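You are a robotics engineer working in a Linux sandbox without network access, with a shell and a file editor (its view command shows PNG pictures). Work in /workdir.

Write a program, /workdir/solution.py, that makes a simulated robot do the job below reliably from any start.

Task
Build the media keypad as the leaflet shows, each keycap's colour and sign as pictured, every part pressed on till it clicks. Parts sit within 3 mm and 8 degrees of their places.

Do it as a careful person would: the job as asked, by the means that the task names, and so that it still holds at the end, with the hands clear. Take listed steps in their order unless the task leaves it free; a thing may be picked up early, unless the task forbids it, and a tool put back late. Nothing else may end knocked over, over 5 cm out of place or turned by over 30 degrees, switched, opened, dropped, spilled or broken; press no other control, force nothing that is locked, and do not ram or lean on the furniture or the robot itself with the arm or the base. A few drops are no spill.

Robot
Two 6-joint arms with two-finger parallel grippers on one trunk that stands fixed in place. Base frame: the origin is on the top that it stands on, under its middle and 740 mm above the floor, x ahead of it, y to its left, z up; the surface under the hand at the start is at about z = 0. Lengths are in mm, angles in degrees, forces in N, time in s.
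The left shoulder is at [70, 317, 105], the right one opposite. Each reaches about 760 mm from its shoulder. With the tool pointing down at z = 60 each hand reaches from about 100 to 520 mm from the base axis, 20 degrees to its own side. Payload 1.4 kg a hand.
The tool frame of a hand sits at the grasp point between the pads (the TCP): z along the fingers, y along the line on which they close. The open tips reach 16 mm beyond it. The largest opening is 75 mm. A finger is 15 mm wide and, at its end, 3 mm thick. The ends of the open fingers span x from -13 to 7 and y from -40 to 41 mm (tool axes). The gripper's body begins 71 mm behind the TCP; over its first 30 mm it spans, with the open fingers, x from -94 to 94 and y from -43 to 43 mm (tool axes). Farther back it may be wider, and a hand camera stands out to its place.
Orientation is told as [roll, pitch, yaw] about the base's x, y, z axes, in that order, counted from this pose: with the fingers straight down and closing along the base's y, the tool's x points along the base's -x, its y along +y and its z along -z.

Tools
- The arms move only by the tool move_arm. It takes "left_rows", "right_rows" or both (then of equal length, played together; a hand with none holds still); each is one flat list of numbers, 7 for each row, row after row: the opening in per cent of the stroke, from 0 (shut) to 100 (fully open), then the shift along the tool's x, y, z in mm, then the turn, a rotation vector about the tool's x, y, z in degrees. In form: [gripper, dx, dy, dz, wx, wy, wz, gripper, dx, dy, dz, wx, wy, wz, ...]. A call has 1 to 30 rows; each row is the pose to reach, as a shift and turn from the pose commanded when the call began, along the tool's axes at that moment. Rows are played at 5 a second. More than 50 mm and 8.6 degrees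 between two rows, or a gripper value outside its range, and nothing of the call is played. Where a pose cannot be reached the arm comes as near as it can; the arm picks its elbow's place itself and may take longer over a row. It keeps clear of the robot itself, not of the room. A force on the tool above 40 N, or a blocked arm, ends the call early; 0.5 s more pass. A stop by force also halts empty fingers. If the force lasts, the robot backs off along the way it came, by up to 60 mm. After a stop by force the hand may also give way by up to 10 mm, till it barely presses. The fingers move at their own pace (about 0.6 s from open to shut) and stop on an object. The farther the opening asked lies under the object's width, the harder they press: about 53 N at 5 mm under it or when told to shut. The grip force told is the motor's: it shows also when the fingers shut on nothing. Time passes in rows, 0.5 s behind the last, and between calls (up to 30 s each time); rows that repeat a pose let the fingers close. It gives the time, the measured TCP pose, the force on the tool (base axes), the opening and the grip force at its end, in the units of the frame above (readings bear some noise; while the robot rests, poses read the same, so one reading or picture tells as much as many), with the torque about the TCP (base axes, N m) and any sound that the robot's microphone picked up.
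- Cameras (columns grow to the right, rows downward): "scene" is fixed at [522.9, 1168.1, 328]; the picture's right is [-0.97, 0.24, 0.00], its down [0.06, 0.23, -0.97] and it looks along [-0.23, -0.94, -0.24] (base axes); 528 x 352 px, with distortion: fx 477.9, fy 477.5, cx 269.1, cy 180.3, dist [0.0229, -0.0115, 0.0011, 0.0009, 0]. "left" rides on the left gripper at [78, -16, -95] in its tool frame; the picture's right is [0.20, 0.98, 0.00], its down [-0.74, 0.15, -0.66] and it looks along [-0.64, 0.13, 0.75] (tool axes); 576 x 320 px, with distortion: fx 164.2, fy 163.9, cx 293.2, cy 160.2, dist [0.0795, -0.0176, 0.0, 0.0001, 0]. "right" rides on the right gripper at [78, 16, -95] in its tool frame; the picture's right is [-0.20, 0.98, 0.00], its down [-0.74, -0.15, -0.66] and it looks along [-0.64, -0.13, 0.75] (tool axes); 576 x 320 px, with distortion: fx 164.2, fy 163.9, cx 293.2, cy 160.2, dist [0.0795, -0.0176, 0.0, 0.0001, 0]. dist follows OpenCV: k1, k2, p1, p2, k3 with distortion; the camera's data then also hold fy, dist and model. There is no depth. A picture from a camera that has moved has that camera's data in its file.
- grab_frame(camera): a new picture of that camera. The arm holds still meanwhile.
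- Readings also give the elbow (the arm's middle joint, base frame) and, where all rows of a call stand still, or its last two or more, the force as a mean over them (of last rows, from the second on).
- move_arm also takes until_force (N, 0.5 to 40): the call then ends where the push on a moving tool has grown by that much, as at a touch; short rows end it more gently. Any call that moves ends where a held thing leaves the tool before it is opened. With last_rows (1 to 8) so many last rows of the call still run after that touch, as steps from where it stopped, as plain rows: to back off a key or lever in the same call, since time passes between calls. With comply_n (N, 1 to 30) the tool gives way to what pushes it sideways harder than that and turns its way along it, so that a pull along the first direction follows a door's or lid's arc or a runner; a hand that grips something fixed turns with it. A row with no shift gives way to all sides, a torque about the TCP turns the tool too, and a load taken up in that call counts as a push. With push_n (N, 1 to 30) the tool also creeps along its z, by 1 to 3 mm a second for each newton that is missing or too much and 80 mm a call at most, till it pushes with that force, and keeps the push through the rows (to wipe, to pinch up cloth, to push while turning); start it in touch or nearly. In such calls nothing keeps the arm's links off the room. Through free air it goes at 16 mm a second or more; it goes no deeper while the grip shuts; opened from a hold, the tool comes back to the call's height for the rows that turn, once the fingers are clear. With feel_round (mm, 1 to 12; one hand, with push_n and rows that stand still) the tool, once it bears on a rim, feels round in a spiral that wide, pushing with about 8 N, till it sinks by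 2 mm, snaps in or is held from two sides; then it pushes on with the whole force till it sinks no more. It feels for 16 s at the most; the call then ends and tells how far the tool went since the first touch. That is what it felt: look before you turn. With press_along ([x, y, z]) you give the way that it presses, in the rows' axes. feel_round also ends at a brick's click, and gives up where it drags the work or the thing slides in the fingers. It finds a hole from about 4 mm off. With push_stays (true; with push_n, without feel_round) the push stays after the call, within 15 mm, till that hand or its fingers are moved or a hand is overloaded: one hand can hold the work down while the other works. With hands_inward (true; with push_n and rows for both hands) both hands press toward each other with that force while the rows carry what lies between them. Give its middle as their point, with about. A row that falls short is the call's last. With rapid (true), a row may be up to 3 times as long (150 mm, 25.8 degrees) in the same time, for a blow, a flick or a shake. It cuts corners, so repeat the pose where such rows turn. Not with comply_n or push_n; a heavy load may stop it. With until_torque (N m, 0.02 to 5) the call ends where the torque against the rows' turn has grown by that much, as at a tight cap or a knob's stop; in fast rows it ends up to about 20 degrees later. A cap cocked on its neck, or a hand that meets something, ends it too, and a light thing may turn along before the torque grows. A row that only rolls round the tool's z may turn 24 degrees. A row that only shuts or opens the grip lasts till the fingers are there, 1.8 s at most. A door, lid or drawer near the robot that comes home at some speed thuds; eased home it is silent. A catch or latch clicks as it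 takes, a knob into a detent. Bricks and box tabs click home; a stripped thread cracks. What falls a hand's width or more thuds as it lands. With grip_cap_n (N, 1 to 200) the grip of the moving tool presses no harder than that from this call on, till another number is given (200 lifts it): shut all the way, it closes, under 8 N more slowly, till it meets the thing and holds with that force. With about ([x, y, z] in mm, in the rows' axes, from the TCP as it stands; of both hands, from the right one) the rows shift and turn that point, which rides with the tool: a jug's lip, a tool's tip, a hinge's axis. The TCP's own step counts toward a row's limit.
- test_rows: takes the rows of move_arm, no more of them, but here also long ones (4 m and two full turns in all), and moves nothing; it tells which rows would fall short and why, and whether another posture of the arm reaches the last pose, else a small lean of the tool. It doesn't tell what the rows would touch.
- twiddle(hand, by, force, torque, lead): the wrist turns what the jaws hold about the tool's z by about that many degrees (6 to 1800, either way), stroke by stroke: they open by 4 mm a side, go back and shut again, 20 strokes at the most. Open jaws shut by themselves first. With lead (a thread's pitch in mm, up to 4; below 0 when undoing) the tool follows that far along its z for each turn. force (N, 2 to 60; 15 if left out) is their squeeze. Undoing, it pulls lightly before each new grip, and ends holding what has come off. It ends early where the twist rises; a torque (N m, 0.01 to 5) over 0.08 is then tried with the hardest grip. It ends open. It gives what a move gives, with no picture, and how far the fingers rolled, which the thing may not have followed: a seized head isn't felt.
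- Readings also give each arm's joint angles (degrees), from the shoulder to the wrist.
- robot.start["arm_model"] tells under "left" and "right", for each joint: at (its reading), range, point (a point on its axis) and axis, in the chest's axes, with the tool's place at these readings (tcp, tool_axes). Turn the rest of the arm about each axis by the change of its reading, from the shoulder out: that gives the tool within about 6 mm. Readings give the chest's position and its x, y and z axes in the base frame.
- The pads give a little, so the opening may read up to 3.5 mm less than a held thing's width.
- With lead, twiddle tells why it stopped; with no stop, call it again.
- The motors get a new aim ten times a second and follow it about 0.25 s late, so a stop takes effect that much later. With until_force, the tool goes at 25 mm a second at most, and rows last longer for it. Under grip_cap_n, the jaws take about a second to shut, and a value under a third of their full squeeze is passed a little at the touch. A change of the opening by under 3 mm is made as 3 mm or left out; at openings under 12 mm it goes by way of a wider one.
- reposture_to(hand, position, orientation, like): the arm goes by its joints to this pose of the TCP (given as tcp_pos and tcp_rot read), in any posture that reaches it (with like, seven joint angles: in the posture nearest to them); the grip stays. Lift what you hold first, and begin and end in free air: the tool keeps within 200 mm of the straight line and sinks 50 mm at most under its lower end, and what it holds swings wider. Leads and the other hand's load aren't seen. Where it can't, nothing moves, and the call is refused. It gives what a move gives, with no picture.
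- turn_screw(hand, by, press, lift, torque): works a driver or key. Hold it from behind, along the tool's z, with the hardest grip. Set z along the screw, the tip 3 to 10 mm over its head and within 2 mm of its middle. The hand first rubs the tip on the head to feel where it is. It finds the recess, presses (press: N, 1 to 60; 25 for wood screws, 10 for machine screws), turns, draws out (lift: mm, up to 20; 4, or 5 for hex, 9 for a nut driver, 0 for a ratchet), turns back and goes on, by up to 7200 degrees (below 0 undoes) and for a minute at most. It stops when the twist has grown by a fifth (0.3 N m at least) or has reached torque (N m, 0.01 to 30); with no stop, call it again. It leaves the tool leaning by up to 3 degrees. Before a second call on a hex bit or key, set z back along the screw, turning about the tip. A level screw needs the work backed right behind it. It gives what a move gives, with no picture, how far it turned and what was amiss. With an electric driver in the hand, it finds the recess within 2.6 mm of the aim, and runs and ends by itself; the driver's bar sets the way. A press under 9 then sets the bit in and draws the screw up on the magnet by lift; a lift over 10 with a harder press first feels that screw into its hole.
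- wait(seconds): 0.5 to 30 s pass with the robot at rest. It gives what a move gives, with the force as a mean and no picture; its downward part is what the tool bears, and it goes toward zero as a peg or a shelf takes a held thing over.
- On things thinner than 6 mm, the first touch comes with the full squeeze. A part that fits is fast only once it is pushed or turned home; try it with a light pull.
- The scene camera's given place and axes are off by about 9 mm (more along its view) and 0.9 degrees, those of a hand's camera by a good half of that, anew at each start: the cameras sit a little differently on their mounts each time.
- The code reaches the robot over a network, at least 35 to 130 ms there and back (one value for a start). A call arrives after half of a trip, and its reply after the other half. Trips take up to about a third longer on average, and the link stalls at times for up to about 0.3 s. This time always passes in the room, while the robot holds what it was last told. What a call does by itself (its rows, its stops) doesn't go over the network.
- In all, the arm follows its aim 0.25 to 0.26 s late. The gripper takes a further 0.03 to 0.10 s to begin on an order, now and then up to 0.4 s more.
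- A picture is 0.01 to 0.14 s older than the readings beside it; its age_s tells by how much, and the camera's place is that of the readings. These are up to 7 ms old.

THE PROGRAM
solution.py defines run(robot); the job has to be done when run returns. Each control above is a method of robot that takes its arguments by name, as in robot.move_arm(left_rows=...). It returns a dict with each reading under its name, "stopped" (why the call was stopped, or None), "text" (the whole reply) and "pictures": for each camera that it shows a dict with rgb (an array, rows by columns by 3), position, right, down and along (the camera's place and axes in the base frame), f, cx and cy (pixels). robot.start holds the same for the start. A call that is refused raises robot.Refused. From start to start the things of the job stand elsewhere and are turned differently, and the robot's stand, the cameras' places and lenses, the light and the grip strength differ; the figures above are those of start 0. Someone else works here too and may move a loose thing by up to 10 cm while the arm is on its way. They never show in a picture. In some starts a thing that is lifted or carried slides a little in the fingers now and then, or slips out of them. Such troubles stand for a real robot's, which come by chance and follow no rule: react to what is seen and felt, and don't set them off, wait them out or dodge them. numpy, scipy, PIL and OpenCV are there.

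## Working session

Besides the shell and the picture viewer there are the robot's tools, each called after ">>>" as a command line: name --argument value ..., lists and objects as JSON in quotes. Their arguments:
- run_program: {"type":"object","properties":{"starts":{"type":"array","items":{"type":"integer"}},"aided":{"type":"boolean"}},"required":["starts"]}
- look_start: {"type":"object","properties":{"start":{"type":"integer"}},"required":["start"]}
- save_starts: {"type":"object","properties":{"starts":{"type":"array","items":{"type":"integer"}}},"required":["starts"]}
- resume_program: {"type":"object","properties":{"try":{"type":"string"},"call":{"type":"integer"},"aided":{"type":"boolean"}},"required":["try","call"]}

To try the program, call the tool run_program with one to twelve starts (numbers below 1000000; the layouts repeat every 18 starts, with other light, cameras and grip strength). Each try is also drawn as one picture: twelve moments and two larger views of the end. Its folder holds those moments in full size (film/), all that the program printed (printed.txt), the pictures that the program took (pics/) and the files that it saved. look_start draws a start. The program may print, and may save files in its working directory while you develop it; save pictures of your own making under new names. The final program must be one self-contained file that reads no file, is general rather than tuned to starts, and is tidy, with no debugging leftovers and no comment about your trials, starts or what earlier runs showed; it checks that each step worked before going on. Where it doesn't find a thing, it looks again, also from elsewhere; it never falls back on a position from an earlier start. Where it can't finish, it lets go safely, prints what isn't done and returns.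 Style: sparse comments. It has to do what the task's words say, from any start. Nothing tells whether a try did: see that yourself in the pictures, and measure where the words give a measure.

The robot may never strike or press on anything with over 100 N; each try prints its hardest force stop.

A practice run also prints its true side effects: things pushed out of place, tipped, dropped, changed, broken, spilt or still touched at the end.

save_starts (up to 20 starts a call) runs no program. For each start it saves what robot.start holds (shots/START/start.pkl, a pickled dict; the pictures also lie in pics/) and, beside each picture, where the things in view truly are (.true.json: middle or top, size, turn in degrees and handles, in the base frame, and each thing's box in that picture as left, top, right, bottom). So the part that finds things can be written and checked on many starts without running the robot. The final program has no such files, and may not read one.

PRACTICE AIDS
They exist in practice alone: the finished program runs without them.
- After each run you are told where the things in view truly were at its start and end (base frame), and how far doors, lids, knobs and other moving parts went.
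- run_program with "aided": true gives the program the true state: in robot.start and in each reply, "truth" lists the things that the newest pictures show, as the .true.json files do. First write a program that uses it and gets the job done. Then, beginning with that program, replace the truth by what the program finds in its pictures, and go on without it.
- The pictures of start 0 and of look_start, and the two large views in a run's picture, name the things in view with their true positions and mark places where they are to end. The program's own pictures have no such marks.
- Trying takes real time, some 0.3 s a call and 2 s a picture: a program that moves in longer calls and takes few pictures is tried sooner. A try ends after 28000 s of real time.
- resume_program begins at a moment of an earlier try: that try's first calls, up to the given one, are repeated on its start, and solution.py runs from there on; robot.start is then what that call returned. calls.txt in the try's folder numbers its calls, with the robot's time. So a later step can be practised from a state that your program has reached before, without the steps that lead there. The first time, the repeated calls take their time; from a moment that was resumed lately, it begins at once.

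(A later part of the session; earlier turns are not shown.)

```bash
cd /workdir; cat src/f_kinds.py src/f_things.py src/g_room.py
```

```text
class Kind:
    """A sort of part. Its rests are (roll, pitch, how far off it still falls into that rest), the upright one first."""

    def __init__(self, name, model, looks, rests, core, tips, fold=1, foot=0.0, home=0, never=None, enough=0.3):
        self.name, self.model, self.fold, self.foot, self.never, self.enough = name, model, fold, foot, never, enough
        self.upper = Model([piece for piece in model.pieces if piece.high[2] > 0])
        self.low, self.high = model.corners.min(0), model.corners.max(0)
        self.middle, self.radius = (self.low + self.high) / 2, norm(self.high - self.low) / 2
        self.rests, self.home = [spin(roll, pitch, 0) for roll, pitch, _ in rests], spin(home, 0, 0)[2, :3]
        self.basins = [((spin(roll, pitch, 0) @ spin(0, 0, a))[2, :3], span)
                       for roll, pitch, span in rests for a in range(0, 360, 360 // fold) if span]
        self.core, self.tips, self.marks = core, tips, model.pieces[2:] if name.endswith("keycap") else []
        self.signs = [[mark.moved(spin(0, 0, a)) for mark in self.marks] for a in range(0, 360, 90)]
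        disc, ring = circle(9, 8, n=6), circle(9, 2 * self.radius + 10)
        self.probes = [(look, weight * sign, points) for look, weight in looks.items()
                       for sign, points in ((1, disc), (-1, ring))]

    def bottom(self, pose):
        return place(pose, self.model.corners)[:, 2].min()

    def centre(self, pose):
        return place(pose, self.middle)

    def sighted(self, pose, eye, spot, floor, sunk=False):
        """The pose shifted to lie on a floor, on the line of sight to a spot."""
        height = floor + self.centre(pose)[2] - (pose[2, 3] if sunk else self.bottom(pose))
        return shift(*eye + (spot - eye) * (height - eye[2]) / (spot[2] - eye[2]) - self.centre(pose)) @ pose

    def settled(self, pose):
        """The pose it falls into when let go on the table, and a doubt that is under 1 where that is sure."""
        doubt, up = min(((angle(pose[2, :3], up) / span, up) for up, span in self.basins), key=lambda basin: basin[0])
        pose = nudge(pose, np.r_[0, 0, 0, swing(pose[:3, :3] @ up, Z)])
        return shift(0, 0, -self.bottom(pose)) @ pose, doubt

    def match(self, view, pose, signs):
        """How well each of some signs fits the part's top, from 0 to 1, and the top's contrast; None if it is hidden."""
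        y, x = np.nonzero(view.outline([Piece([oblong(self.high[2], 0.58 * self.core[0])], "mask")], pose) * view.valid)
        eye = inverse(pose) @ view.pose
        if len(x) < 12 or eye[2, 3] < 0.25 * norm(eye[:3, 3]):
            return None
        taps = np.array([(*tap, 0) for tap in itertools.product(np.arange(-1.2, 1.3, 0.4), repeat=2)])
        weights = np.exp(-np.square(taps).sum(1))
        rays = (view.lens.rays[y, x, None] + taps / view.lens.f) @ eye[:3, :3].T
        spots = (eye[:3, 3] + rays * (self.high[2] - eye[2, 3]) / rays[..., 2:])[..., :2]
        slopes = np.linalg.qr(np.c_[np.ones(len(x)), spots.mean(1)])[0]
        plain = np.eye(len(x)) - slopes @ slopes.T
        bright = view.rgb[y, x].mean(1)
        seen = plain @ bright
        slips = np.array(list(itertools.product(np.arange(-1.5, 1.6, 0.3), repeat=2)))
        cells, matches = np.clip(np.int32((spots + slips[:, None, None]) * 10 + 120), 0, 239), []
        for sign in signs:
            canvas = np.zeros((240, 240), np.int8)
            for mark in sign:
                cv2.fillConvexPoly(canvas, np.int32(mark.points[:, :2] * 10 + 120), -1 if mark.paints[0] == "ink" else 1)
            drawn = canvas[cells[..., 1], cells[..., 0]] @ weights @ plain
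            matches.append(max((drawn @ seen / (np.linalg.norm(drawn, axis=1) * norm(seen) + 1e-6)).max(), 0))
        return np.array(matches), seen.std() / bright.mean()

    def read(self, view, pose):
        """The evidence for a keycap's sign in each quarter turn, and how plainly any sign shows."""
        matches, contrast = self.match(view, pose, self.signs) or (np.zeros(4), None)
        plainness = 0.5 if contrast is None else ramp(matches.max(), 0.55, 0.75) * ramp(contrast, 0.03, 0.08)
        return np.log(1.01 / (1.01 - matches ** 2)), float(plainness)

    def righted(self, view, pose):
        """The pose of a keycap or the knob with that face up which shows: the top, or the one with the socket."""
        flip = shift(*self.middle) @ spin(180, 0, 0) @ shift(*-self.middle)
        upright = pose if pose[2, 2] > 0 else pose @ flip
        seen = self.match(view, upright, [self.model.pieces[1:2]] + self.signs)
        if seen is None:
            return pose
        matches, contrast = seen
        return upright @ flip if matches[0] > max(0.55, *matches[1:]) and contrast > 0.08 else upright


SWITCH = Kind("switch", switch_model(), {"red": 1, "grey": 1, "other": 1}, [(0, 0, 32), (79, 0, 14), (113, 0, 14)],
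              core=(15.6, 15.6, 2.8), tips=0.2, fold=4, foot=6.2)
CAPS = [Kind(colour + " keycap", cap_model(colour), {colour: 1},
             [(0, 0, 48), (108, 0, 12), (-108, 0, 12), (0, 108, 12), (0, -108, 12), (180, 0, 30)],
             core=(18, 18, 4.4), tips=2.0, never="red" if colour == "white" else None, enough=0.25)
        for colour in SIGNS]
DISPLAY = Kind("display", display_model(), {"black": 1, "other": 0.5},
               [(0, 0, 0), (25, 0, 43), (90, 0, 20), (-90, 0, 20), (-59, 0, 0), (180, 0, 25), (0, 90, 12), (0, -90, 12)],
               core=(34, 20, 9.8), tips=5.0, foot=6.6, home=15, enough=0.25)
KNOB = Kind("knob", knob_model(), {"copper": 1}, [(0, 0, 45), (90, 0, 18), (180, 0, 30)],
            core=(22, 22, 13.3), tips=4.0, fold=24, enough=0.62)
KINDS = [SWITCH, *CAPS, DISPLAY, KNOB]


class Site:
    """A part's place in the case, with heights above it: where the part catches, below which it is surely inside,
    above which it has surely missed, where it meets the rim, where it clears its neighbours, and where it is aimed."""

    def __init__(self, name, kind, at, seat, heights, fine):
        self.name, self.kind, self.pose, self.at, self.fine = name, kind, shift(*at, seat), at, fine
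        self.catch, self.inside, self.doubt, self.entry, self.clear, self.watch = heights
        self.pieces = [piece.moved(self.pose) for piece in kind.upper.pieces]
        self.bare = (at[0], at[1] - math.copysign(9, at[1]), kind.foot) if kind.foot else (54, -36, 0) if kind is KNOB else (38, 12, 0)

    def holds(self, part, case):
        """Whether a part that was seen stands upright in this place."""
        seat = case @ self.pose
        pose = self.kind.sighted(part.pose, part.eye, part.centre, seat[2, 3] + 0.8, True)
        step = offset(pose, seat)
        return norm(step[:2]) < 2.8 and pose[2, 2] > 0.98 and abs(wrap(step[5], 360 / self.kind.fold)) < 10


SITES = [Site(f"switch {i + 1}", SWITCH, at, 0.0, (1.7, 3.4, 3.4, 6.2, 8.7, 10.7), 0.6) for i, at in enumerate(HOLES)]
SITES += [Site(kind.name, kind, at, 6.6, (1.0, 1.9, 5.5, 3.7, 11.5, 13.5), 0.8) for kind, at in zip(CAPS, HOLES)]
SITES += [Site("display", DISPLAY, SLOT_BODY, 0.0, (5.0, 3.4, 6.1, 6.6, 9.5, 33), 0.45),
          Site("knob", KNOB, SHAFT, 1.0, (1.0, 5.3, 8.5, 10.2, 13, 15), 0.8)]


class Part:
    """A loose part, where it is thought to lie."""

    def __init__(self, kind, pose):
        self.kind, self.merit, self.votes = kind, 1.0, np.zeros(4)
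        self.lay(pose)

    def lay(self, pose):
        self.pose, self.centre, self.block = pose, self.kind.centre(pose), prism(place(pose, self.kind.model.corners))

    def refine(self):
        return self


class Sighting(Part):
    """A part as one view shows it: the best of all the ways it could lie at a spot."""

    def __init__(self, kind, view, spot, floors, tumbled):
        self.kind, self.view, self.eye, self.leans, self.merit = kind, view, view.pose[:3, 3], False, 0
        self.refined = False
        self.rests, self.votes = kind.rests if tumbled or kind.foot else kind.rests[:1], np.zeros(4)
        self.ground = ["table"] + ["orange"] * (kind is not KNOB)
        self.ground += ["tray"] * any(height not in (0, HOLDER_HEIGHT) for height, _ in floors)
        self.around = spot + np.array(circle(-7, 2 * kind.radius + 10) + circle(9, 2 * kind.radius + 10))
        self.spot, self.patches = spot, {floor: Patch(view, self.model(floor), self.around, 1, self.ground) for floor in floors}
        trials = self.tried(self.rests[:1], 15)
        if self.merit < max(0.5, kind.enough):
            self.tried(self.rests[1:], 30, trials)

    def tried(self, rests, step, trials=()):
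        """Slides the part over the picture in each way of lying, and takes the best."""
        kind, view, spot, trials = self.kind, self.view, self.spot, list(trials)
        reach = int(view.lens.f * 0.6 * kind.radius / norm(spot - self.eye)) + 1
        for (floor, patch), rest in itertools.product(self.patches.items(), rests):
            span = 360 // kind.fold if abs(rest[2, 2]) > 0.999 else 360
            for yaw in range(0, span, step) if rest[2, 2] > 0.999 or not floor[1] else ():
                pose = kind.sighted(spin(0, 0, yaw) @ rest, self.eye, spot, *floor)
                score, slid = patch.slide(pose, reach)
                pose = kind.sighted(pose, self.eye, view.beneath(view.pixels(spot) + slid, spot[2]), *floor)
                trials.append((score, pose, floor))
        trials.sort(key=lambda trial: -trial[0])
        if trials:
            self.take(*trials[0][1:])
        return trials

    def model(self, floor):
        return self.kind.upper if floor[1] else self.kind.model

    def take(self, pose, floor):
        kind = self.kind
        self.lay(pose)
        self.floor, self.merit = floor, self.patches[floor].merit(pose)
        if kind.never:
            top = place(pose, circle(kind.high[2], 4))
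            self.merit -= float(self.view.sample(self.view.looks[kind.never], top[None]).mean())

    def fit(self, pose, floor, tilt, plan):
        guess = self.kind.sighted(pose, self.eye, self.kind.centre(pose), *floor)
        fit = Fit(self.model(floor), [self.view], guess, (8, 8, 0.2 + tilt / 20, tilt, tilt, 30), plan,
                  around=self.around, ground=self.ground)
        fit.floor, fit.up = floor, guess[2, :3]
        fit.cost += 0.1 * fit.area * (fit.pose[2, 2] < 0.8) - 0.5 * fit.patches[0].slide(fit.pose, 0)[0]
        return fit

    def refine(self):
        """Fits the likeliest different poses closely, at rest and leaning."""
        if self.refined:
            return self
        self.refined = True
        trials, chosen = self.tried(self.rests, 15), []
        for upright in (True, False):
            group = []
            for _, pose, floor in trials:
                if len(group) < 6 and (pose[2, 2] > 0.8) == upright and all(
                        floor != other or norm(offset(pose, near)[3:]) > 25 for near, other in group):
                    group.append((pose, floor))
            chosen += group
        fits = sorted((self.fit(*trial, 1, ((1, 8),)) for trial in chosen), key=lambda fit: fit.cost)
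        resting = fits[0]
        for _ in range(2):
            fits = [self.fit(fit.pose, fit.floor, 15, ((1, 6),)) for fit in fits[:4]]
        leaning = min(fits, key=lambda fit: fit.cost)
        poised = self.kind is DISPLAY and resting.up[2] > 0.999 and not resting.floor[1]
        self.leans = poised or (leaning.cost < resting.cost - 0.12 * resting.area - 8
                                and angle(leaning.pose[2, :3], resting.pose[2, :3]) > 7)
        fit = leaning if self.leans else resting
        self.take(fit.pose, fit.floor)
        if not self.leans:
            level = nudge(fit.pose, np.r_[0, 0, 0, swing(fit.pose[:3, :3] @ fit.up, Z)])
            self.lay(shift(*self.centre - self.kind.centre(level)) @ level)
        if not self.kind.foot and len(self.rests) > 1 and abs(self.pose[2, 2]) > 0.8:
            self.lay(self.kind.righted(self.view, self.pose))
        if self.kind.marks:
            votes, plainness = self.kind.read(self.view, self.pose)
            self.votes, self.merit = np.roll(votes, -votes.argmax()), self.merit * plainness
            self.lay(self.pose @ spin(0, 0, 90 * votes.argmax()))
        return self
def at_height(z, places):
    return [(x, y, z) for x, y in places]


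def case_probes(filled=0):
    holes = at_height(CASE_HEIGHT, HOLES[filled:] + [SLOT])
    plain = at_height(CASE_HEIGHT, [(x, y) for x in (14, 54) for y in (-20, 0, 20)] + [(x, 0) for x, _ in HOLES[:3]])
    return [("grey", 1, border(CASE_HEIGHT, 118, 78)), ("grey", -0.5, border(CASE_HEIGHT, 140, 100)),
            ("table", 0.5, border(0, 146, 106)), ("grey", 0.5, plain), ("dark", -0.5, plain),
            ("dark", len(holes) / 7, holes)]


def holder_probes():
    return [("orange", 1, border(12, 192, 88, 8)), ("orange", -1, border(12, 218, 114, 8))]


def tray_probes():
    return [("grey", 1, border(6, 214, 114, 8)), ("table", 1, border(4, 244, 144, 8)),
            ("paper", -0.5, border(6, 150, 90, 4))]


def leaflet_face():
    """The printed face's frame in the leaflet's own: x along its foot, y up its slope."""
    return shift(0, -96, 0) @ spin(63, 0, 0)


def leaflet_probes():
    def face(xs, ys):
        return place(leaflet_face(), [(x, y, 0) for x in xs for y in ys])

    foot, low, high = np.linspace(-200, 200, 11), (6, 22, 42, 68), (100, 160, 220, 280)
    return [("table", -1, face(foot, [7])), ("table", 1, [(x, -105, 0) for x in foot]),
            ("table", -1, face((-203, 203), low)), ("table", 1, face((-217, 217), low)),
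            ("paper", 0.7, face((-203, 203), high)), ("paper", -0.7, face((-218, 218), high))]


def finger_points():
    """One finger's surface, with y counted outward from its pad."""
    points = []
    for z in (16.8, 13, 10, 7, 4, 0, -5, -12, -20, -30, -42, -52):
        back, front, inner, outer, rear = (np.interp(z, FINGER[:, 0], column) for column in FINGER.T[1:])
        for share in np.linspace(0, 1, 5 if z > 5 else 7):
            x = front + (back - front) * share
            points += [(x, inner, z), (x, outer + (rear + 1 - outer) * share, z)]
    return np.array(points)


def box_points(low, high, counts):
    return np.array(list(itertools.product(*(np.linspace(*ends) for ends in zip(low, high, counts)))))


TIPS = finger_points()
BODY = np.vstack([box_points((-94, -43, -150), (-20, 43, -71), (3, 3, 3)),
                  box_points((-20, -60, -101), (30, 60, -66), (2, 4, 2)),
                  box_points((64, -30, -110), (94, -2, -80), (2, 2, 2)),
                  circle(-170, 120, n=8), circle(-240, 120, n=8)])
OUTLINE = np.vstack([BODY, box_points((-4, -20, 16), (8, 20, 16), (2, 2, 1)), oblong(-50, 72, 90, (-28, 0))])
HEADROOM = 50.0


def fingers_at(*widths):
    return np.vstack([TIPS * (1, side, 1) + (0, side * width / 2, 0) for width in widths for side in (1, -1)])


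class Block:
    """A box that the hand keeps clear of."""

    def __init__(self, pose, low, high, margin=0.0):
        low, high = np.array(low, float), np.array(high, float)
        self.pose = pose @ shift(*(low + high) / 2)
        self.inward, self.half, self.margin = inverse(self.pose), (high - low) / 2, margin

    def gap(self, points):
        beyond = np.abs(place(self.inward, points)) - self.half
        return float((np.linalg.norm(np.maximum(beyond, 0), axis=1) + np.minimum(beyond.max(1), 0)).min()) - self.margin

    def under(self, points, aside):
        """The height of an upright block, widened a little, beneath each point."""
        within = (np.abs(place(self.inward, points))[:, :2] < self.half[:2] + aside).all(1)
        return within * (self.pose[2, 3] + self.half[2])


def prism(points):
    (x, y), (w, d), yaw = cv2.minAreaRect(np.float32(points[:, :2]))
    return Block(shift(x, y, 0) @ spin(0, 0, yaw), (-w / 2, -d / 2, 0), (w / 2, d / 2, points[:, 2].max()))


def gap(blocks, points):
    return min(block.gap(points) for block in blocks)


class Room:
    """What stands on the table, and the ways past it."""

    def __init__(self, hand):
        self.hand, self.arm, self.low, self.parts = hand, hand.arm, {}, []
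        self.tall = {"pole": Block(np.eye(4), (-1, -1, 0), (1, 1, 600), 52),
                     "base": Block(shift(*self.arm.root), (-1, -1, 0), (1, 1, 165), 66)}
        self.dice = np.random.default_rng(0)

    def allows(self, q, pose, slack=0.0):
        return (self.arm.room(q) > 4 - slack / 3 and 14 - slack < q[2] < 147 + slack / 2
                and gap(self.tall.values(), place(pose, OUTLINE)) > -slack)

    def reaches(self, *poses):
        return all(self.allows(self.hand.joints(pose), pose) for pose in poses)

    def blocks(self, near, without=None):
        blocks = sum(self.low.values(), [part.block for part in self.parts if part is not without])
        return [block for block in blocks if block.gap([near]) < 170]

    @staticmethod
    def headroom(blocks, points, aside):
        """How far the points can go straight down."""
        points = points[points[:, 2] < points[:, 2].min() + 40]
        return float((points[:, 2] - np.max([0 * points[:, 2]] + [b.under(points, aside) for b in blocks], 0)).min())

    def floor(self, point):
        tops = [self.low[name][0] for name in ("case", "holder", "tray") if name in self.low]
        return max([0.0] + [2 * top.half[2] for top in tops if top.gap([np.r_[point[:2], 2]]) < 0])

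    def floors(self, kind, eye, spot):
        """What a part seen at a spot could lie on, and whether it would be sunk into it."""
        def over(height):
            return eye + (spot - eye) * (height + 6 - eye[2]) / (spot[2] - eye[2])

        for fitted in self.low["case"][:1:-1]:
            height = 2 * fitted.half[2] - 2.5
            if fitted.gap([over(height) * (1, 1, 0.5)]) < -1:
                return [(height, False)]
        floors = []
        for height in (0, TRAY_FLOOR, HOLDER_HEIGHT, CASE_HEIGHT):
            if any(abs(self.floor(over(height) + aside) - height) < 0.1 for aside in circle(0, 10, n=6)):
                floors += [(height, sunk) for sunk in (False, True) if not sunk or kind.foot and height > 10]
        return floors or [(0, False)]

    def unhidden(self, view, spot):
        """The view without those pixels of the holder that may lie in front of a spot beside it."""
        if "holder" not in self.low or not -5 < self.low["holder"][0].gap([spot * (1, 1, 0.6)]) < 30:
            return view
        view, rays = copy.copy(view), view.lens.rays @ view.pose[:3, :3].T
        distance = np.hypot(rays[..., 0], rays[..., 1]) * (HOLDER_HEIGHT - view.pose[2, 3]) / np.minimum(rays[..., 2], -0.05)
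        nearer = distance < norm((spot - view.pose[:3, 3])[:2]) + 3
        orange = cv2.morphologyEx(np.uint8(view.looks["orange"] > 0.5), cv2.MORPH_OPEN, np.ones((5, 5), np.uint8))
        view.valid = view.valid * ~(nearer & (cv2.dilate(orange, np.ones((3, 3), np.uint8)) > 0))
        return view

    def above(self, pose, load=()):
        """The pose lifted until the fingertips and their load pass over everything low."""
        lowest = place(pose, np.vstack([OUTLINE, *load]))[:, 2].min()
        return shift(0, 0, max(HEADROOM - lowest, 0)) @ pose

    def route(self, start, goal, load):
        """Joint stations that lead to a goal, no lower and no nearer to tall things than its ends are; or None."""
        points, ends = np.vstack([OUTLINE, *load]), [self.hand.gauge.hand(q, 0) for q in (start, goal)]
        floor = min([HEADROOM] + [place(pose, points)[:, 2].min() for pose in ends]) - 4
        slack = 6 + max(-gap(self.tall.values(), place(ends[0], OUTLINE)), 0)

        def free(a, b):
            poses = ((q, self.hand.gauge.hand(q, 0)) for q in np.linspace(a, b, int(np.abs(b - a).max() / 3) + 3)[1:-1])
            return all(self.allows(q, pose, slack) and place(pose, points)[:, 2].min() > floor for q, pose in poses)

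        if free(start, goal):
            return [goal]
        for spread in np.linspace(2, 25, 400):
            via = start + (goal - start) * self.dice.uniform(0.2, 0.8) + self.dice.normal(0, spread, 6)
            if self.arm.room(via) > 2 and free(via, goal) and free(start, via):
                return [via, goal]
        return None

    def leant(self, pose):
        """The pose, leant outward if the wrist would else meet its stop."""
        outward = np.r_[0, 0, 0, unit(cross(pose[:3, 3] - self.arm.root, Z))]
        poses = (nudge(pose, lean * outward) for lean in (0, 2, 4, 7, 10))
        return next((other for other in poses if self.arm.room(self.hand.joints(other)) > 1.5), pose)

    def lift(self, load=()):
        """Straight up out of the low things, as far as the arm reaches."""
        hand = self.hand
        for share in (1, 0.7, 0.4):
            pose = self.leant(nudge(hand.pose, share * offset(self.above(hand.pose, load), hand.pose)))
            if pose[2, 3] < hand.pose[2, 3] + 4:
                return True
            q = hand.joints(pose)
            if self.allows(q, pose, 8) and (q[2] > 32 or share < 0.5):
                return hand.go([pose], stride=14)
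        return True

    def travel(self, pose, load=()):
        hand, goal = self.hand, self.hand.joints(pose)
        stations = goal is not None and self.lift(load) and self.route(hand.q, goal, load)
        if not stations:
            return False
        aims = hand.aims(stations, 34)
        return hand.send(aims + aims[-1:])

    def lookout(self, point, distance, yaw, pitch, beyond, load):
        """A pose near the one asked from which the hand's camera sees a point well, or None."""
        facing = shift(*point) @ spin(0, 0, heading(point - self.arm.root))
        options = itertools.product(range(-20, 41, 10), (1, 0.6, 0), (0, 40, 80, -40), (0, 25, -25, 70, -70))
        for lean, share, back, aside in sorted(options, key=lambda o: abs(o[0] - pitch) + abs(yaw) * (1 - o[1]) / 2
                                               + abs(o[2]) / 3 + abs(o[3])):
            pose = (facing @ shift(-back, 0, 0) @ spin(0, -lean, 0) @ spin(0, 0, yaw * share + aside)
                    @ shift(beyond, 0, distance) @ DOWN)
            pose = self.above(pose, load)
            if self.reaches(pose):
                return pose
        return None
```

```bash
cd /workdir; cat src/h_survey.py src/i_plan.py
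```

```text
class Stuck(Exception):
    """A step could not be done."""


class Survey:
    """Finds the things on the table, and gauges the arm on the case and the holder."""

    HEIGHTS = {"case": CASE_HEIGHT, "holder": HOLDER_HEIGHT}
    ENOUGH = {"case": 0.5, "holder": 0.6, "tray": 0.68, "leaflet": 0.45}

    def __init__(self, robot):
        self.robot, self.hand = robot, Hand(robot)
        self.room = Room(self.hand)
        self.scene = View(robot.start["pictures"]["scene"])
        self.views, self.places, self.seated, self.mistaken = [], {}, [], []
        self.held, self.dropped = None, False
        self.probes = {"case": case_probes(), "holder": holder_probes(), "tray": tray_probes(),
                       "leaflet": leaflet_probes()}
        self.grid = np.dstack(np.meshgrid(np.arange(0.0, 800, 5), np.arange(0.0, 800, 5), [0], indexing="ij"))
        self.green = np.zeros(self.grid.shape[:2], np.float32)

    @property
    def load(self):
        return [place(self.held.pose, self.held.kind.model.corners)] if self.held else []

    def look(self):
        view = self.hand.look()
        self.views = self.views[-11:] + [view]
        near = np.linalg.norm(self.grid - view.pose[:3, 3], axis=2) < 420
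        self.green = np.maximum(self.green, near * view.sample(view.looks["table"] * view.valid, self.grid))
        return view

    def look_at(self, point, distance, yaw=0, pitch=10, beyond=20):
        pose = self.room.lookout(np.asarray(point, float), distance, yaw, pitch, beyond, self.load)
        if pose is not None:
            self.room.travel(pose, self.load)
        return self.look()

    def sweep(self, yaw=0):
        """Views of all the table within reach."""
        for reach, headings in ((220, (60, 15, -30, -70)), (400, (-15, 15, 45)), (560, (40, 15))):
            for towards in headings:
                yield self.look_at(self.room.arm.root + turn(Z * (towards + yaw / 5)) @ X * reach, 100, yaw)

    def seek(self, name, views, near=None, radius=130):
        """The likeliest place of a large thing, with its score."""
        centre, radius = (self.room.arm.root, 700) if near is None else (near[:3, 3], radius)
        yaws = np.arange(0, 360 if name in ("case", "leaflet") else 180, 4)
        if name in self.hand.gauge.marks:
            yaws = heading(self.places[name][:3, 0]) + np.arange(-44, 45, 4)
        elif name == "leaflet" and near is not None:
            yaws = heading(near[:3, 0]) + np.arange(-8, 9, 4)
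        _, rough = next(search(views, self.probes[name], centre, radius, 5.0, yaws))
        return self.adjust(name, views, rough, 12)

    def adjust(self, name, views, pose, radius):
        yaws = heading(pose[:3, 0]) + np.arange(-5, 5.1)
        return next(search(views, self.probes[name], pose[:3, 3], radius, 1.5, yaws))

    def set(self, name, pose, margin=14):
        self.places[name] = pose = level(pose, self.HEIGHTS.get(name, 0)) if name != "case" else pose
        foot = level(pose, 0)
        if name == "leaflet":
            self.room.tall[name] = Block(foot @ leaflet_face(), (-200 - margin, 0, -120), (200 + margin, 297, 0), margin)
            self.room.low[name] = [Block(foot, (-210, -96, 0), (210, 96, 3))]
        elif name == "tray":
            self.room.low[name] = [Block(foot, (-115, -65, 0), (115, 65, TRAY_FLOOR))]
            self.room.low[name] += [Block(foot, (x - w, y - d, 0), (x + w, y + d, 9)) for x, y, w, d in (
                (113, 0, 3, 65), (-113, 0, 3, 65), (0, 63, 115, 3), (0, -63, 115, 3))]
        elif name == "holder":
            self.room.low[name] = [Block(foot, (-102, -50, 0), (102, 50, HOLDER_HEIGHT))]
        else:
            self.room.low[name] = [Block(foot, (-64, -44, 0), (64, 44, CASE_HEIGHT)),
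                                   Block(foot @ shift(*SHAFT, 0), (-3, -3, 0), (3, 3, 28.5))]
            self.room.low[name] += [prism(place(pose @ site.pose, site.kind.model.corners)) for site in self.seated]

    def seat(self, site):
        """Notes that a part is home."""
        self.seated.append(site)
        self.probes["case"] = case_probes(min(len(self.seated), 6))
        self.set("case", self.places["case"])
        self.room.parts = [part for part in self.room.parts if self.room.floor(part.centre) < CASE_HEIGHT]

    def guesses(self, name):
        if name in self.places:
            yield self.places[name]
        scene = View(self.robot.grab_frame(camera="scene")["pictures"]["scene"], self.scene.lens)
        for views in itertools.chain([[scene], [self.hand.locate(view) for view in self.views]], zip(self.sweep())):
            score, pose = self.seek(name, views) if views else (0, None)
            if score > 0.7 * self.ENOUGH[name]:
                yield pose

    def find(self, name):
        """Sees a large thing from the hand: where it was last seen, else anywhere."""
        for pose in self.guesses(name):
            for _ in range(3):
                view = self.look_at(pose[:3, 3], *((70, 0, 10, 20) if name == "case" else (100, 0, 15, 0)))
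                score, found = self.seek(name, [view], pose)
                if score < 0.7 * self.ENOUGH[name]:
                    break
                if score > self.ENOUGH[name] and norm(offset(found, pose)[:2]) < 50:
                    self.set(name, level(found, self.HEIGHTS.get(name, 0)))
                    return view
                pose = found
        raise Stuck(f"the {name} is not to be seen")

    def fit(self, name, view, pose, slack, plan=((2, 10), (1, 10)), prior=None):
        """The case's or the holder's pose near a guess, with what lies on them left out."""
        view = copy.copy(view)
        if self.held:
            view.hide(self.held.kind.model.pieces, view.hand @ self.held.pose, 2)
        if name == "holder":
            other = cv2.morphologyEx(np.uint8(view.looks["other"] > 0.5), cv2.MORPH_OPEN, np.ones((5, 5), np.uint8))
            view.valid = view.valid * (1 - cv2.dilate(other, np.ones((7, 7), np.uint8)))
        model = holder_model() if name == "holder" else case_model(sum((site.pieces for site in self.seated), []))
        prior = level(pose, self.HEIGHTS[name]) if prior is None else prior
        return Fit(model, [view], pose if pose[2, 3] else prior, slack, plan, prior, place(prior, model.corners))

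    def sights(self, name, view):
        """The poses that a view allows for the case or the holder."""
        score, rough = self.adjust(name, [view], self.places[name], 40)
        if score < 0.8 * self.ENOUGH[name]:
            return []
        starts = [rough, self.places[name]] + [rough @ shift(aside, 0, 0) for aside in (7, -7) if name == "holder"]
        fits = []
        for flip in (0, 180) if name == "holder" else (0,):
            flat = [self.fit(name, view, start @ spin(0, 0, flip), (8, 8, 0.5, 0.04, 0.04, 3), ((2, 10),))
                    for start in starts]
            flat.sort(key=lambda fit: fit.cost / fit.area)
            fits += [self.fit(name, view, fit.pose, (8, 3), ((1, 14),)) for fit in flat[:2]]
        return [Sight(name, self.HEIGHTS[name], view, fit) for fit in fits]

    def calibrate(self, name, needed, shots):
        """Lets the gauge learn from views of the case or the holder, till enough of them agree."""
        before, views = self.hand.gauge, []
        for shot in (None, *shots):
            view = self.look_at(self.places[name][:3, 3], *shot) if shot else self.find(name)
            views.append(self.sights(name, view))
            self.hand.gauge, count = before.agreed(views)
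            for known in self.hand.gauge.marks:
                self.set(known, self.hand.gauge.mark(known))
            if not shot:
                self.see_leaflet(28)
            if count >= needed:
                return

    def track(self, name, view, same_height=False):
        """Follows a large thing in a view; false if it is not where it was."""
        before = self.places[name]
        score, rough = self.adjust(name, [view], before, 9)
        if score < 0.8 * self.ENOUGH[name]:
            return False
        slack = (4, 4, 0.4, 0.15, 0.15, 2) if name == "case" else (3, 3, 0.1, 0.05, 0.05, 1)
        starts = before, nudge(before, offset(rough, before) * (1, 1, 0, 0, 0, 1))
        fits = [self.fit(name, view, start, (4, 4, 0.01, 0.005, 0.005, 2), prior=start) if same_height
                else self.fit(name, view, start, slack) for start in starts]
        self.set(name, min(fits, key=lambda fit: fit.cost / fit.area).pose)
        return True

    def see_leaflet(self, margin):
        """Measures the leaflet in the hand's views; a few of them may not show its ends."""
        before = self.places.get("leaflet")
        score, pose = self.seek("leaflet", [self.hand.locate(view) for view in self.views], before, 60)
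        if score > self.ENOUGH["leaflet"]:
            along = 0 if before is None or len(self.views) > 7 else place(inverse(pose), before[:3, 3])[0]
            self.set("leaflet", pose @ shift(along, 0, 0), margin)

    def begin(self):
        for name in self.probes:
            score, pose = self.seek(name, [self.scene])
            if score > 0.8 * self.ENOUGH[name]:
                self.set(name, level(pose, self.HEIGHTS.get(name, 0)), 50)
        self.calibrate("case", 4, ((60, 70, 0, 35), (60, -70, 10, 35), (45, 0, -10, 30), (80, 35, 20, 20), (50, -35, 0, 30)))
        self.calibrate("holder", 3, ((70, -60, 25, 20), (70, 60, 25, 20), (90, 0, 20, -20), (80, -30, 30, 0)))
        self.find("tray")
        self.see_leaflet(14)
        for view in self.views[-4:]:
            self.notice(self.hand.locate(view), KINDS)

    def cleared(self, view):
        """The view without the case; after a drop, only without what belongs on it."""
        view, case, count = copy.copy(view), self.places["case"], len(self.seated)
        view.discount_cloth()
        body = [Piece([oblong(-CASE_HEIGHT, 128, 88), oblong(0, 128, 88)], "mask")]
        if not self.dropped:
            view.hide(sum((site.pieces for site in self.seated), body), case, 1)
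            return view
        valid, colour = view.valid, SITES[count].kind.name.split()[0]
        view.hide(sum((site.pieces for site in self.seated if site.at != SITES[count].at), []), case, 1)
        if colour in ("blue", "green", "purple", "yellow"):
            own = cv2.morphologyEx(np.uint8(view.looks[colour] > 0.5), cv2.MORPH_CLOSE, np.ones((11, 11), np.uint8))
            view.valid = np.where(own, valid, view.valid)
        holes = [Piece([oblong(0, 16, at=at)], "hole") for at in HOLES[count:]] + [Piece([oblong(0, 14, 6, SLOT)], "hole")]
        view.discount_metal(view.outline(body, case), view.outline(holes, case))
        view.discount_metal(view.outline([Piece([oblong(0, 230, 130), oblong(9, 230, 130)], "mask")], self.places["tray"]), 0)
        return view

    def plausible(self, view, spot, kind):
        eye = view.pose[:3, 3]
        return (norm(spot - eye) < 300 and norm((spot - self.room.arm.root)[:2]) > 95
                and view.shows(spot + (circle(0, 1.6 * kind.radius) + circle(0, 5))) > (0.6 if self.dropped else 0.8)
                and gap(self.room.tall.values(), np.linspace(eye, spot, 12)[3:]) > 0
                and all(part.kind is not kind or norm((spot - part.centre)[:2]) > 16 for part in self.mistaken))

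    def notice(self, view, kinds, centre=None, radius=170):
        """Renews the list of loose parts from a view."""
        centre = view.beneath(view.lens.centre - (0, 40), 9) if centre is None else centre
        view, eye, found = self.cleared(view), view.pose[:3, 3], []
        for kind in kinds:
            hits = itertools.takewhile(lambda hit: hit[0] > 0.25, search([view], kind.probes, centre, radius, 2.5, [0]))
            spots = (pose[:3, 3] + 9 * Z for _, pose in hits)
            for spot in itertools.islice((spot for spot in spots if self.plausible(view, spot, kind)), 10):
                floors = self.room.floors(kind, eye, spot)
                found.append(Sighting(kind, self.room.unhidden(view, spot), spot, floors, self.dropped))
        found = sorted((part for part in found if part.merit > part.kind.enough), key=lambda part: -part.merit)
        old = [part for part in self.room.parts if not (
            part.kind in kinds and np.abs(part.centre - centre)[:2].max() < radius - 8
            and norm(part.centre - eye) < 210 and self.plausible(view, part.centre, part.kind))]
        self.room.parts = []
        for part in found + old:
            if all(norm((part.centre - other.centre)[:2]) > (part.kind.radius + other.kind.radius) / 2
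                   for other in self.room.parts):
                self.room.parts.append(part)
        return [part for part in found if part in self.room.parts]


def hand_frame(closing, pitch):
    """The hand's attitude that closes along a direction, pitched away from its camera."""
    down = unit(closing * closing[2] - Z)
    return frame(np.c_[cross(closing, down), closing, down]) @ spin(0, -pitch, 0)


PITCHES = (0, 7, -7, 14, -14, 21, -21, 28, -28, 34, -34, 40, 45, 50)
UPS = np.array([hand_frame(Y, pitch)[2, :3] for pitch in PITCHES[:-1]])


class Held:
    """A part between the fingers: its pose in the hand, and whether that is known well."""

    def __init__(self, kind, pose, sure=True, votes=0):
        self.kind, self.pose, self.sure, self.votes, self.baulked = kind, pose, sure, votes, False

    def reread(self, view):
        """Reads a keycap's sign again; true if it now seems to point another way."""
        if not self.kind.marks:
            return False
        votes = self.votes + self.kind.read(view, view.hand @ self.pose)[0]
        self.votes, self.pose = np.roll(votes, -votes.argmax()), self.pose @ spin(0, 0, 90 * votes.argmax())
        return votes.argmax() > 0


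class Grasp:
    def __init__(self, kind, core, faces, closing, pitch, aside):
        self.kind, self.core, self.faces, self.pitch = kind, core, faces, pitch
        self.width, self.skew = faces[1], angle(closing, core[:3, 1])
        attitude = hand_frame(closing, pitch)
        deeper = max(abs(pitch) / 20, abs(pitch) / 7 - 2)
        point = core[:3, 3] + Z * (kind.tips - faces[2] / 2 - deeper) + cross(closing, -Z) * aside
        self.pose = shift(*point) @ attitude @ shift(-1.85 - 6 * np.clip(pitch / 30, -1, 1), 0, -16)
        self.align = np.r_[0, 0, 0, swing(core[:3, 1], closing)]

    def held(self, hand, pose):
        """The part's pose in the hand once the fingers have squared and centred it."""
        core = inverse(pose) @ self.core
        squared_core = inverse(hand) @ pose @ core
        squared_core = nudge(squared_core, np.r_[0, -squared_core[1, 3], 0, swing(squared_core[:3, 1], Y)])
        return squared_core @ inverse(core)

    def cover(self):
        """The area of a gripped face that lies on a pad."""
        length, _, height = self.faces
        x, _, z = place(inverse(self.pose) @ self.core, FACE * (length, 0, height)).T
        return length * height * float(((z < 15.5) & (x < 7.5) & (x > z - 20)).mean())


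FACE = box_points((-0.45, 0, -0.44), (0.45, 0, 0.44), (10, 1, 8))


class Planner:
    """Chooses grasps, ways into the case, and places to put a part down for a better grasp."""

    def __init__(self, survey):
        self.survey, self.room, self.hand = survey, survey.room, survey.hand
        self.failed, self.left = [], []

    def insertion(self, site, held):
        """The seated part's pose in the case that suits the hand best, or None."""
        if place(inverse(held), TIPS)[:, 2].min() < -3.2 or site.kind is SWITCH and held[0, 2] > 0.18:
            return None
        options, load = [], [place(held, site.kind.model.corners)]
        for a in range(0, 360, 360 // site.kind.fold):
            way = site.pose @ spin(0, 0, a) @ inverse(held)
            pose, bare = (self.survey.places["case"] @ shift(*step) @ way for step in (0 * Z, site.bare - site.pose[:3, 3]))
            if (angle(way[:3, 2], -Z) < 18 and (abs(way[1, 1]) > 0.9 or site.at not in HOLES)
                    and self.room.reaches(pose, self.room.above(pose, load), self.room.above(bare, load))):
                options.append((abs(self.hand.joints(pose)[5]), a))
        return site.pose @ spin(0, 0, min(options)[1]) if options else None

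    def candidates(self, kind, pose, exact):
        round_part = kind.fold > 4
        for a in range(0, 360, 15 if round_part else 90):
            core = pose @ spin(0, 0, a) @ shift(0, 0, kind.core[2] / 2)
            faces, axis = np.array(kind.core)[[1, 0, 2] if a % 180 == 90 else [0, 1, 2]], core[:3, 1]
            slope = 90 - angle(axis, Z)
            twists = (0,) if exact or round_part and pose[2, 2] > 0.8 else (0, 14, -14, 27, -27)
            for twist, rise in itertools.product(twists, {slope} if exact else {slope, 0, 10, -10}):
                closing = turn(Z * (heading(axis) + twist)) @ turn(-Y * rise) @ X
                if abs(rise) < 32 and angle(closing, axis) < 30:
                    for pitch, aside in itertools.product(PITCHES, (0,) if exact else (0, 4, -4)):
                        grasp = Grasp(kind, core, faces, closing, pitch, aside)
                        grasp.inside = grasp.held(grasp.pose, pose)
                        left = math.degrees(math.acos(min((UPS @ grasp.inside[:3, :3] @ kind.home).max(), 1)))
                        grasp.direct = grasp.skew < 3 and not aside and angle(grasp.inside[:3, 2], -Z) < 15.5
                        grasp.cost = (grasp.skew / 7 + abs(pitch) / 25 + abs(rise) / 8 + abs(aside) / 3
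                                      + max(left - 10, 0) / 8 + 6 * (not grasp.direct))
                        yield grasp

    def weigh(self, grasp, site, pose, blocks):
        """Adds what the surroundings cost, lifting the grasp clear of them."""
        if not self.room.reaches(grasp.pose, self.room.above(grasp.pose)):
            return math.inf
        corners = place(inverse(grasp.pose) @ pose, grasp.kind.model.corners)
        nominal, options = grasp.pose, []
        for spare, aside, extra in ((4.5, 2.5, 0), (3, 1.8, 1.5), (2.2, 1.0, 4)):
            opening = 2 * (np.abs(corners[:, 1]).max() + spare)
            points = place(nominal, np.vstack([fingers_at(opening, (opening + grasp.width) / 2, grasp.width), BODY]))
            room = self.room.headroom(blocks, points, aside)
            lift = max(0.5 - room, 0)
            grasp.pose = shift(0, 0, lift) @ nominal
            cover = grasp.cover()
            edgy = self.room.headroom(blocks, place(nominal, fingers_at(opening)), -1) > room + 1
            if cover > 1.5:
                options.append((extra + max(22 - cover, 0) / 5 + 8 / cover + 2 * edgy, spare, opening, lift, None if edgy else room + lift))
        if not options:
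            return math.inf
        cost, grasp.spare, grasp.opening, lift, grasp.drop = min(options, key=lambda option: option[0])
        grasp.pose = shift(0, 0, lift) @ nominal
        if grasp.direct and self.insertion(site, grasp.held(grasp.pose, pose)) is None:
            cost += 6
        steps = [offset(grasp.pose, other) for other in self.failed]
        cost += 3 * sum(norm(step[:2]) < 12 and norm(step[3:]) < 12 for step in steps)
        q = self.hand.joints(grasp.pose)
        return grasp.cost + cost + max(12 - self.hand.arm.room(q), 0) / 8 + max(STRAIGHT + 10 - q[2], 0) / 15

    def grasp(self, site, pose, part=None, exact=False, like=None):
        """The best grasp of a part lying at a pose, or None."""
        blocks, queue = self.room.blocks(pose[:3, 3], part), []
        for number, grasp in enumerate(self.candidates(site.kind, pose, exact)):
            grasp.cost += 0 if like is None else min(norm(offset(grasp.pose, like.pose)[3:]) / 10, 2)
            heapq.heappush(queue, (grasp.cost, number, False, grasp))
        while queue and queue[0][0] < math.inf:
            _, number, weighed, grasp = heapq.heappop(queue)
            if not weighed:
                grasp.cost = self.weigh(grasp, site, pose, blocks)
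                heapq.heappush(queue, (grasp.cost, number, True, grasp))
            elif self.hand.clears(grasp.pose):
                return grasp
        return None

    def spots(self):
        """Free places on the table, the roomiest first."""
        root, options = self.room.arm.root, []
        green = 5 * cv2.distanceTransform(np.pad(np.uint8(self.survey.green > 0.5), (0, 1)), cv2.DIST_L2, 5)
        for reach, towards in itertools.product(range(220, 420, 20), range(-55, 70, 5)):
            spot = root + turn(Z * towards) @ X * reach
            free = min(gap(self.room.blocks(spot) + list(self.room.tall.values()), [spot + 2 * Z]), 60,
                       green[max(int(spot[0] / 5), 0), max(int(spot[1] / 5), 0)])
            if free > 25:
                tried = sum(norm((pose[:3, 3] - spot)[:2]) < 40 for pose in self.failed)
                options.append((abs(reach - 310) / 8 + norm(spot - self.hand.pose[:3, 3]) / 40 + 20 * tried - free, spot))
        chosen = []
        for _, spot in sorted(options, key=lambda option: option[0]):
            if all(norm(spot - other) > 60 for other in chosen):
                chosen.append(spot)
        return chosen[:5]

    def put_down(self, site, held):
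        """The hand's pose that leaves the part on the table as handy as can be."""
        kind, options = held.kind, []
        corners = place(held.pose, kind.model.corners)
        points = np.vstack([corners, fingers_at(self.hand.width, self.hand.width + 10)])
        for rank, spot in enumerate(self.spots()):
            blocks = self.room.blocks(spot)
            for yaw in (0, 30, -30, 60, -60, 90, -90):
                closing = turn(Z * (heading(spot - self.room.arm.root) + yaw)) @ Y
                attitudes = [hand_frame(closing, pitch) for pitch in PITCHES[:-1]]
                tried = 0
                for attitude in sorted(attitudes, key=lambda T: angle((T @ held.pose)[:3, :3] @ kind.home, Z)):
                    middle = kind.centre(attitude @ held.pose)
                    pose = shift(*(spot - middle)[:2], -place(attitude, points)[:, 2].min()) @ attitude
                    rest, doubt = kind.settled(pose @ held.pose)
                    if (tried < 2 and doubt < 1 and self.room.headroom(blocks, place(pose, BODY), 8) > 8
                            and self.room.headroom(blocks, place(pose, points), 8) > -0.1
                            and self.room.reaches(pose, self.room.above(pose, [corners]))):
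                        tried += 1
                        after = self.grasp(site, rest, exact=True)
                        again = sum(norm(offset(pose, other)[3:]) < 20 for other in self.left)
                        cost = rank + 5 * doubt + abs(yaw) / 60 + 2 * again + (after.cost if after else 30)
                        options.append((cost, pose, rest))
            if options and min(option[0] for option in options) < rank + 5:
                break
        if not options:
            raise Stuck("no free place to put a part down")
        return min(options, key=lambda option: option[0])[1:]
```

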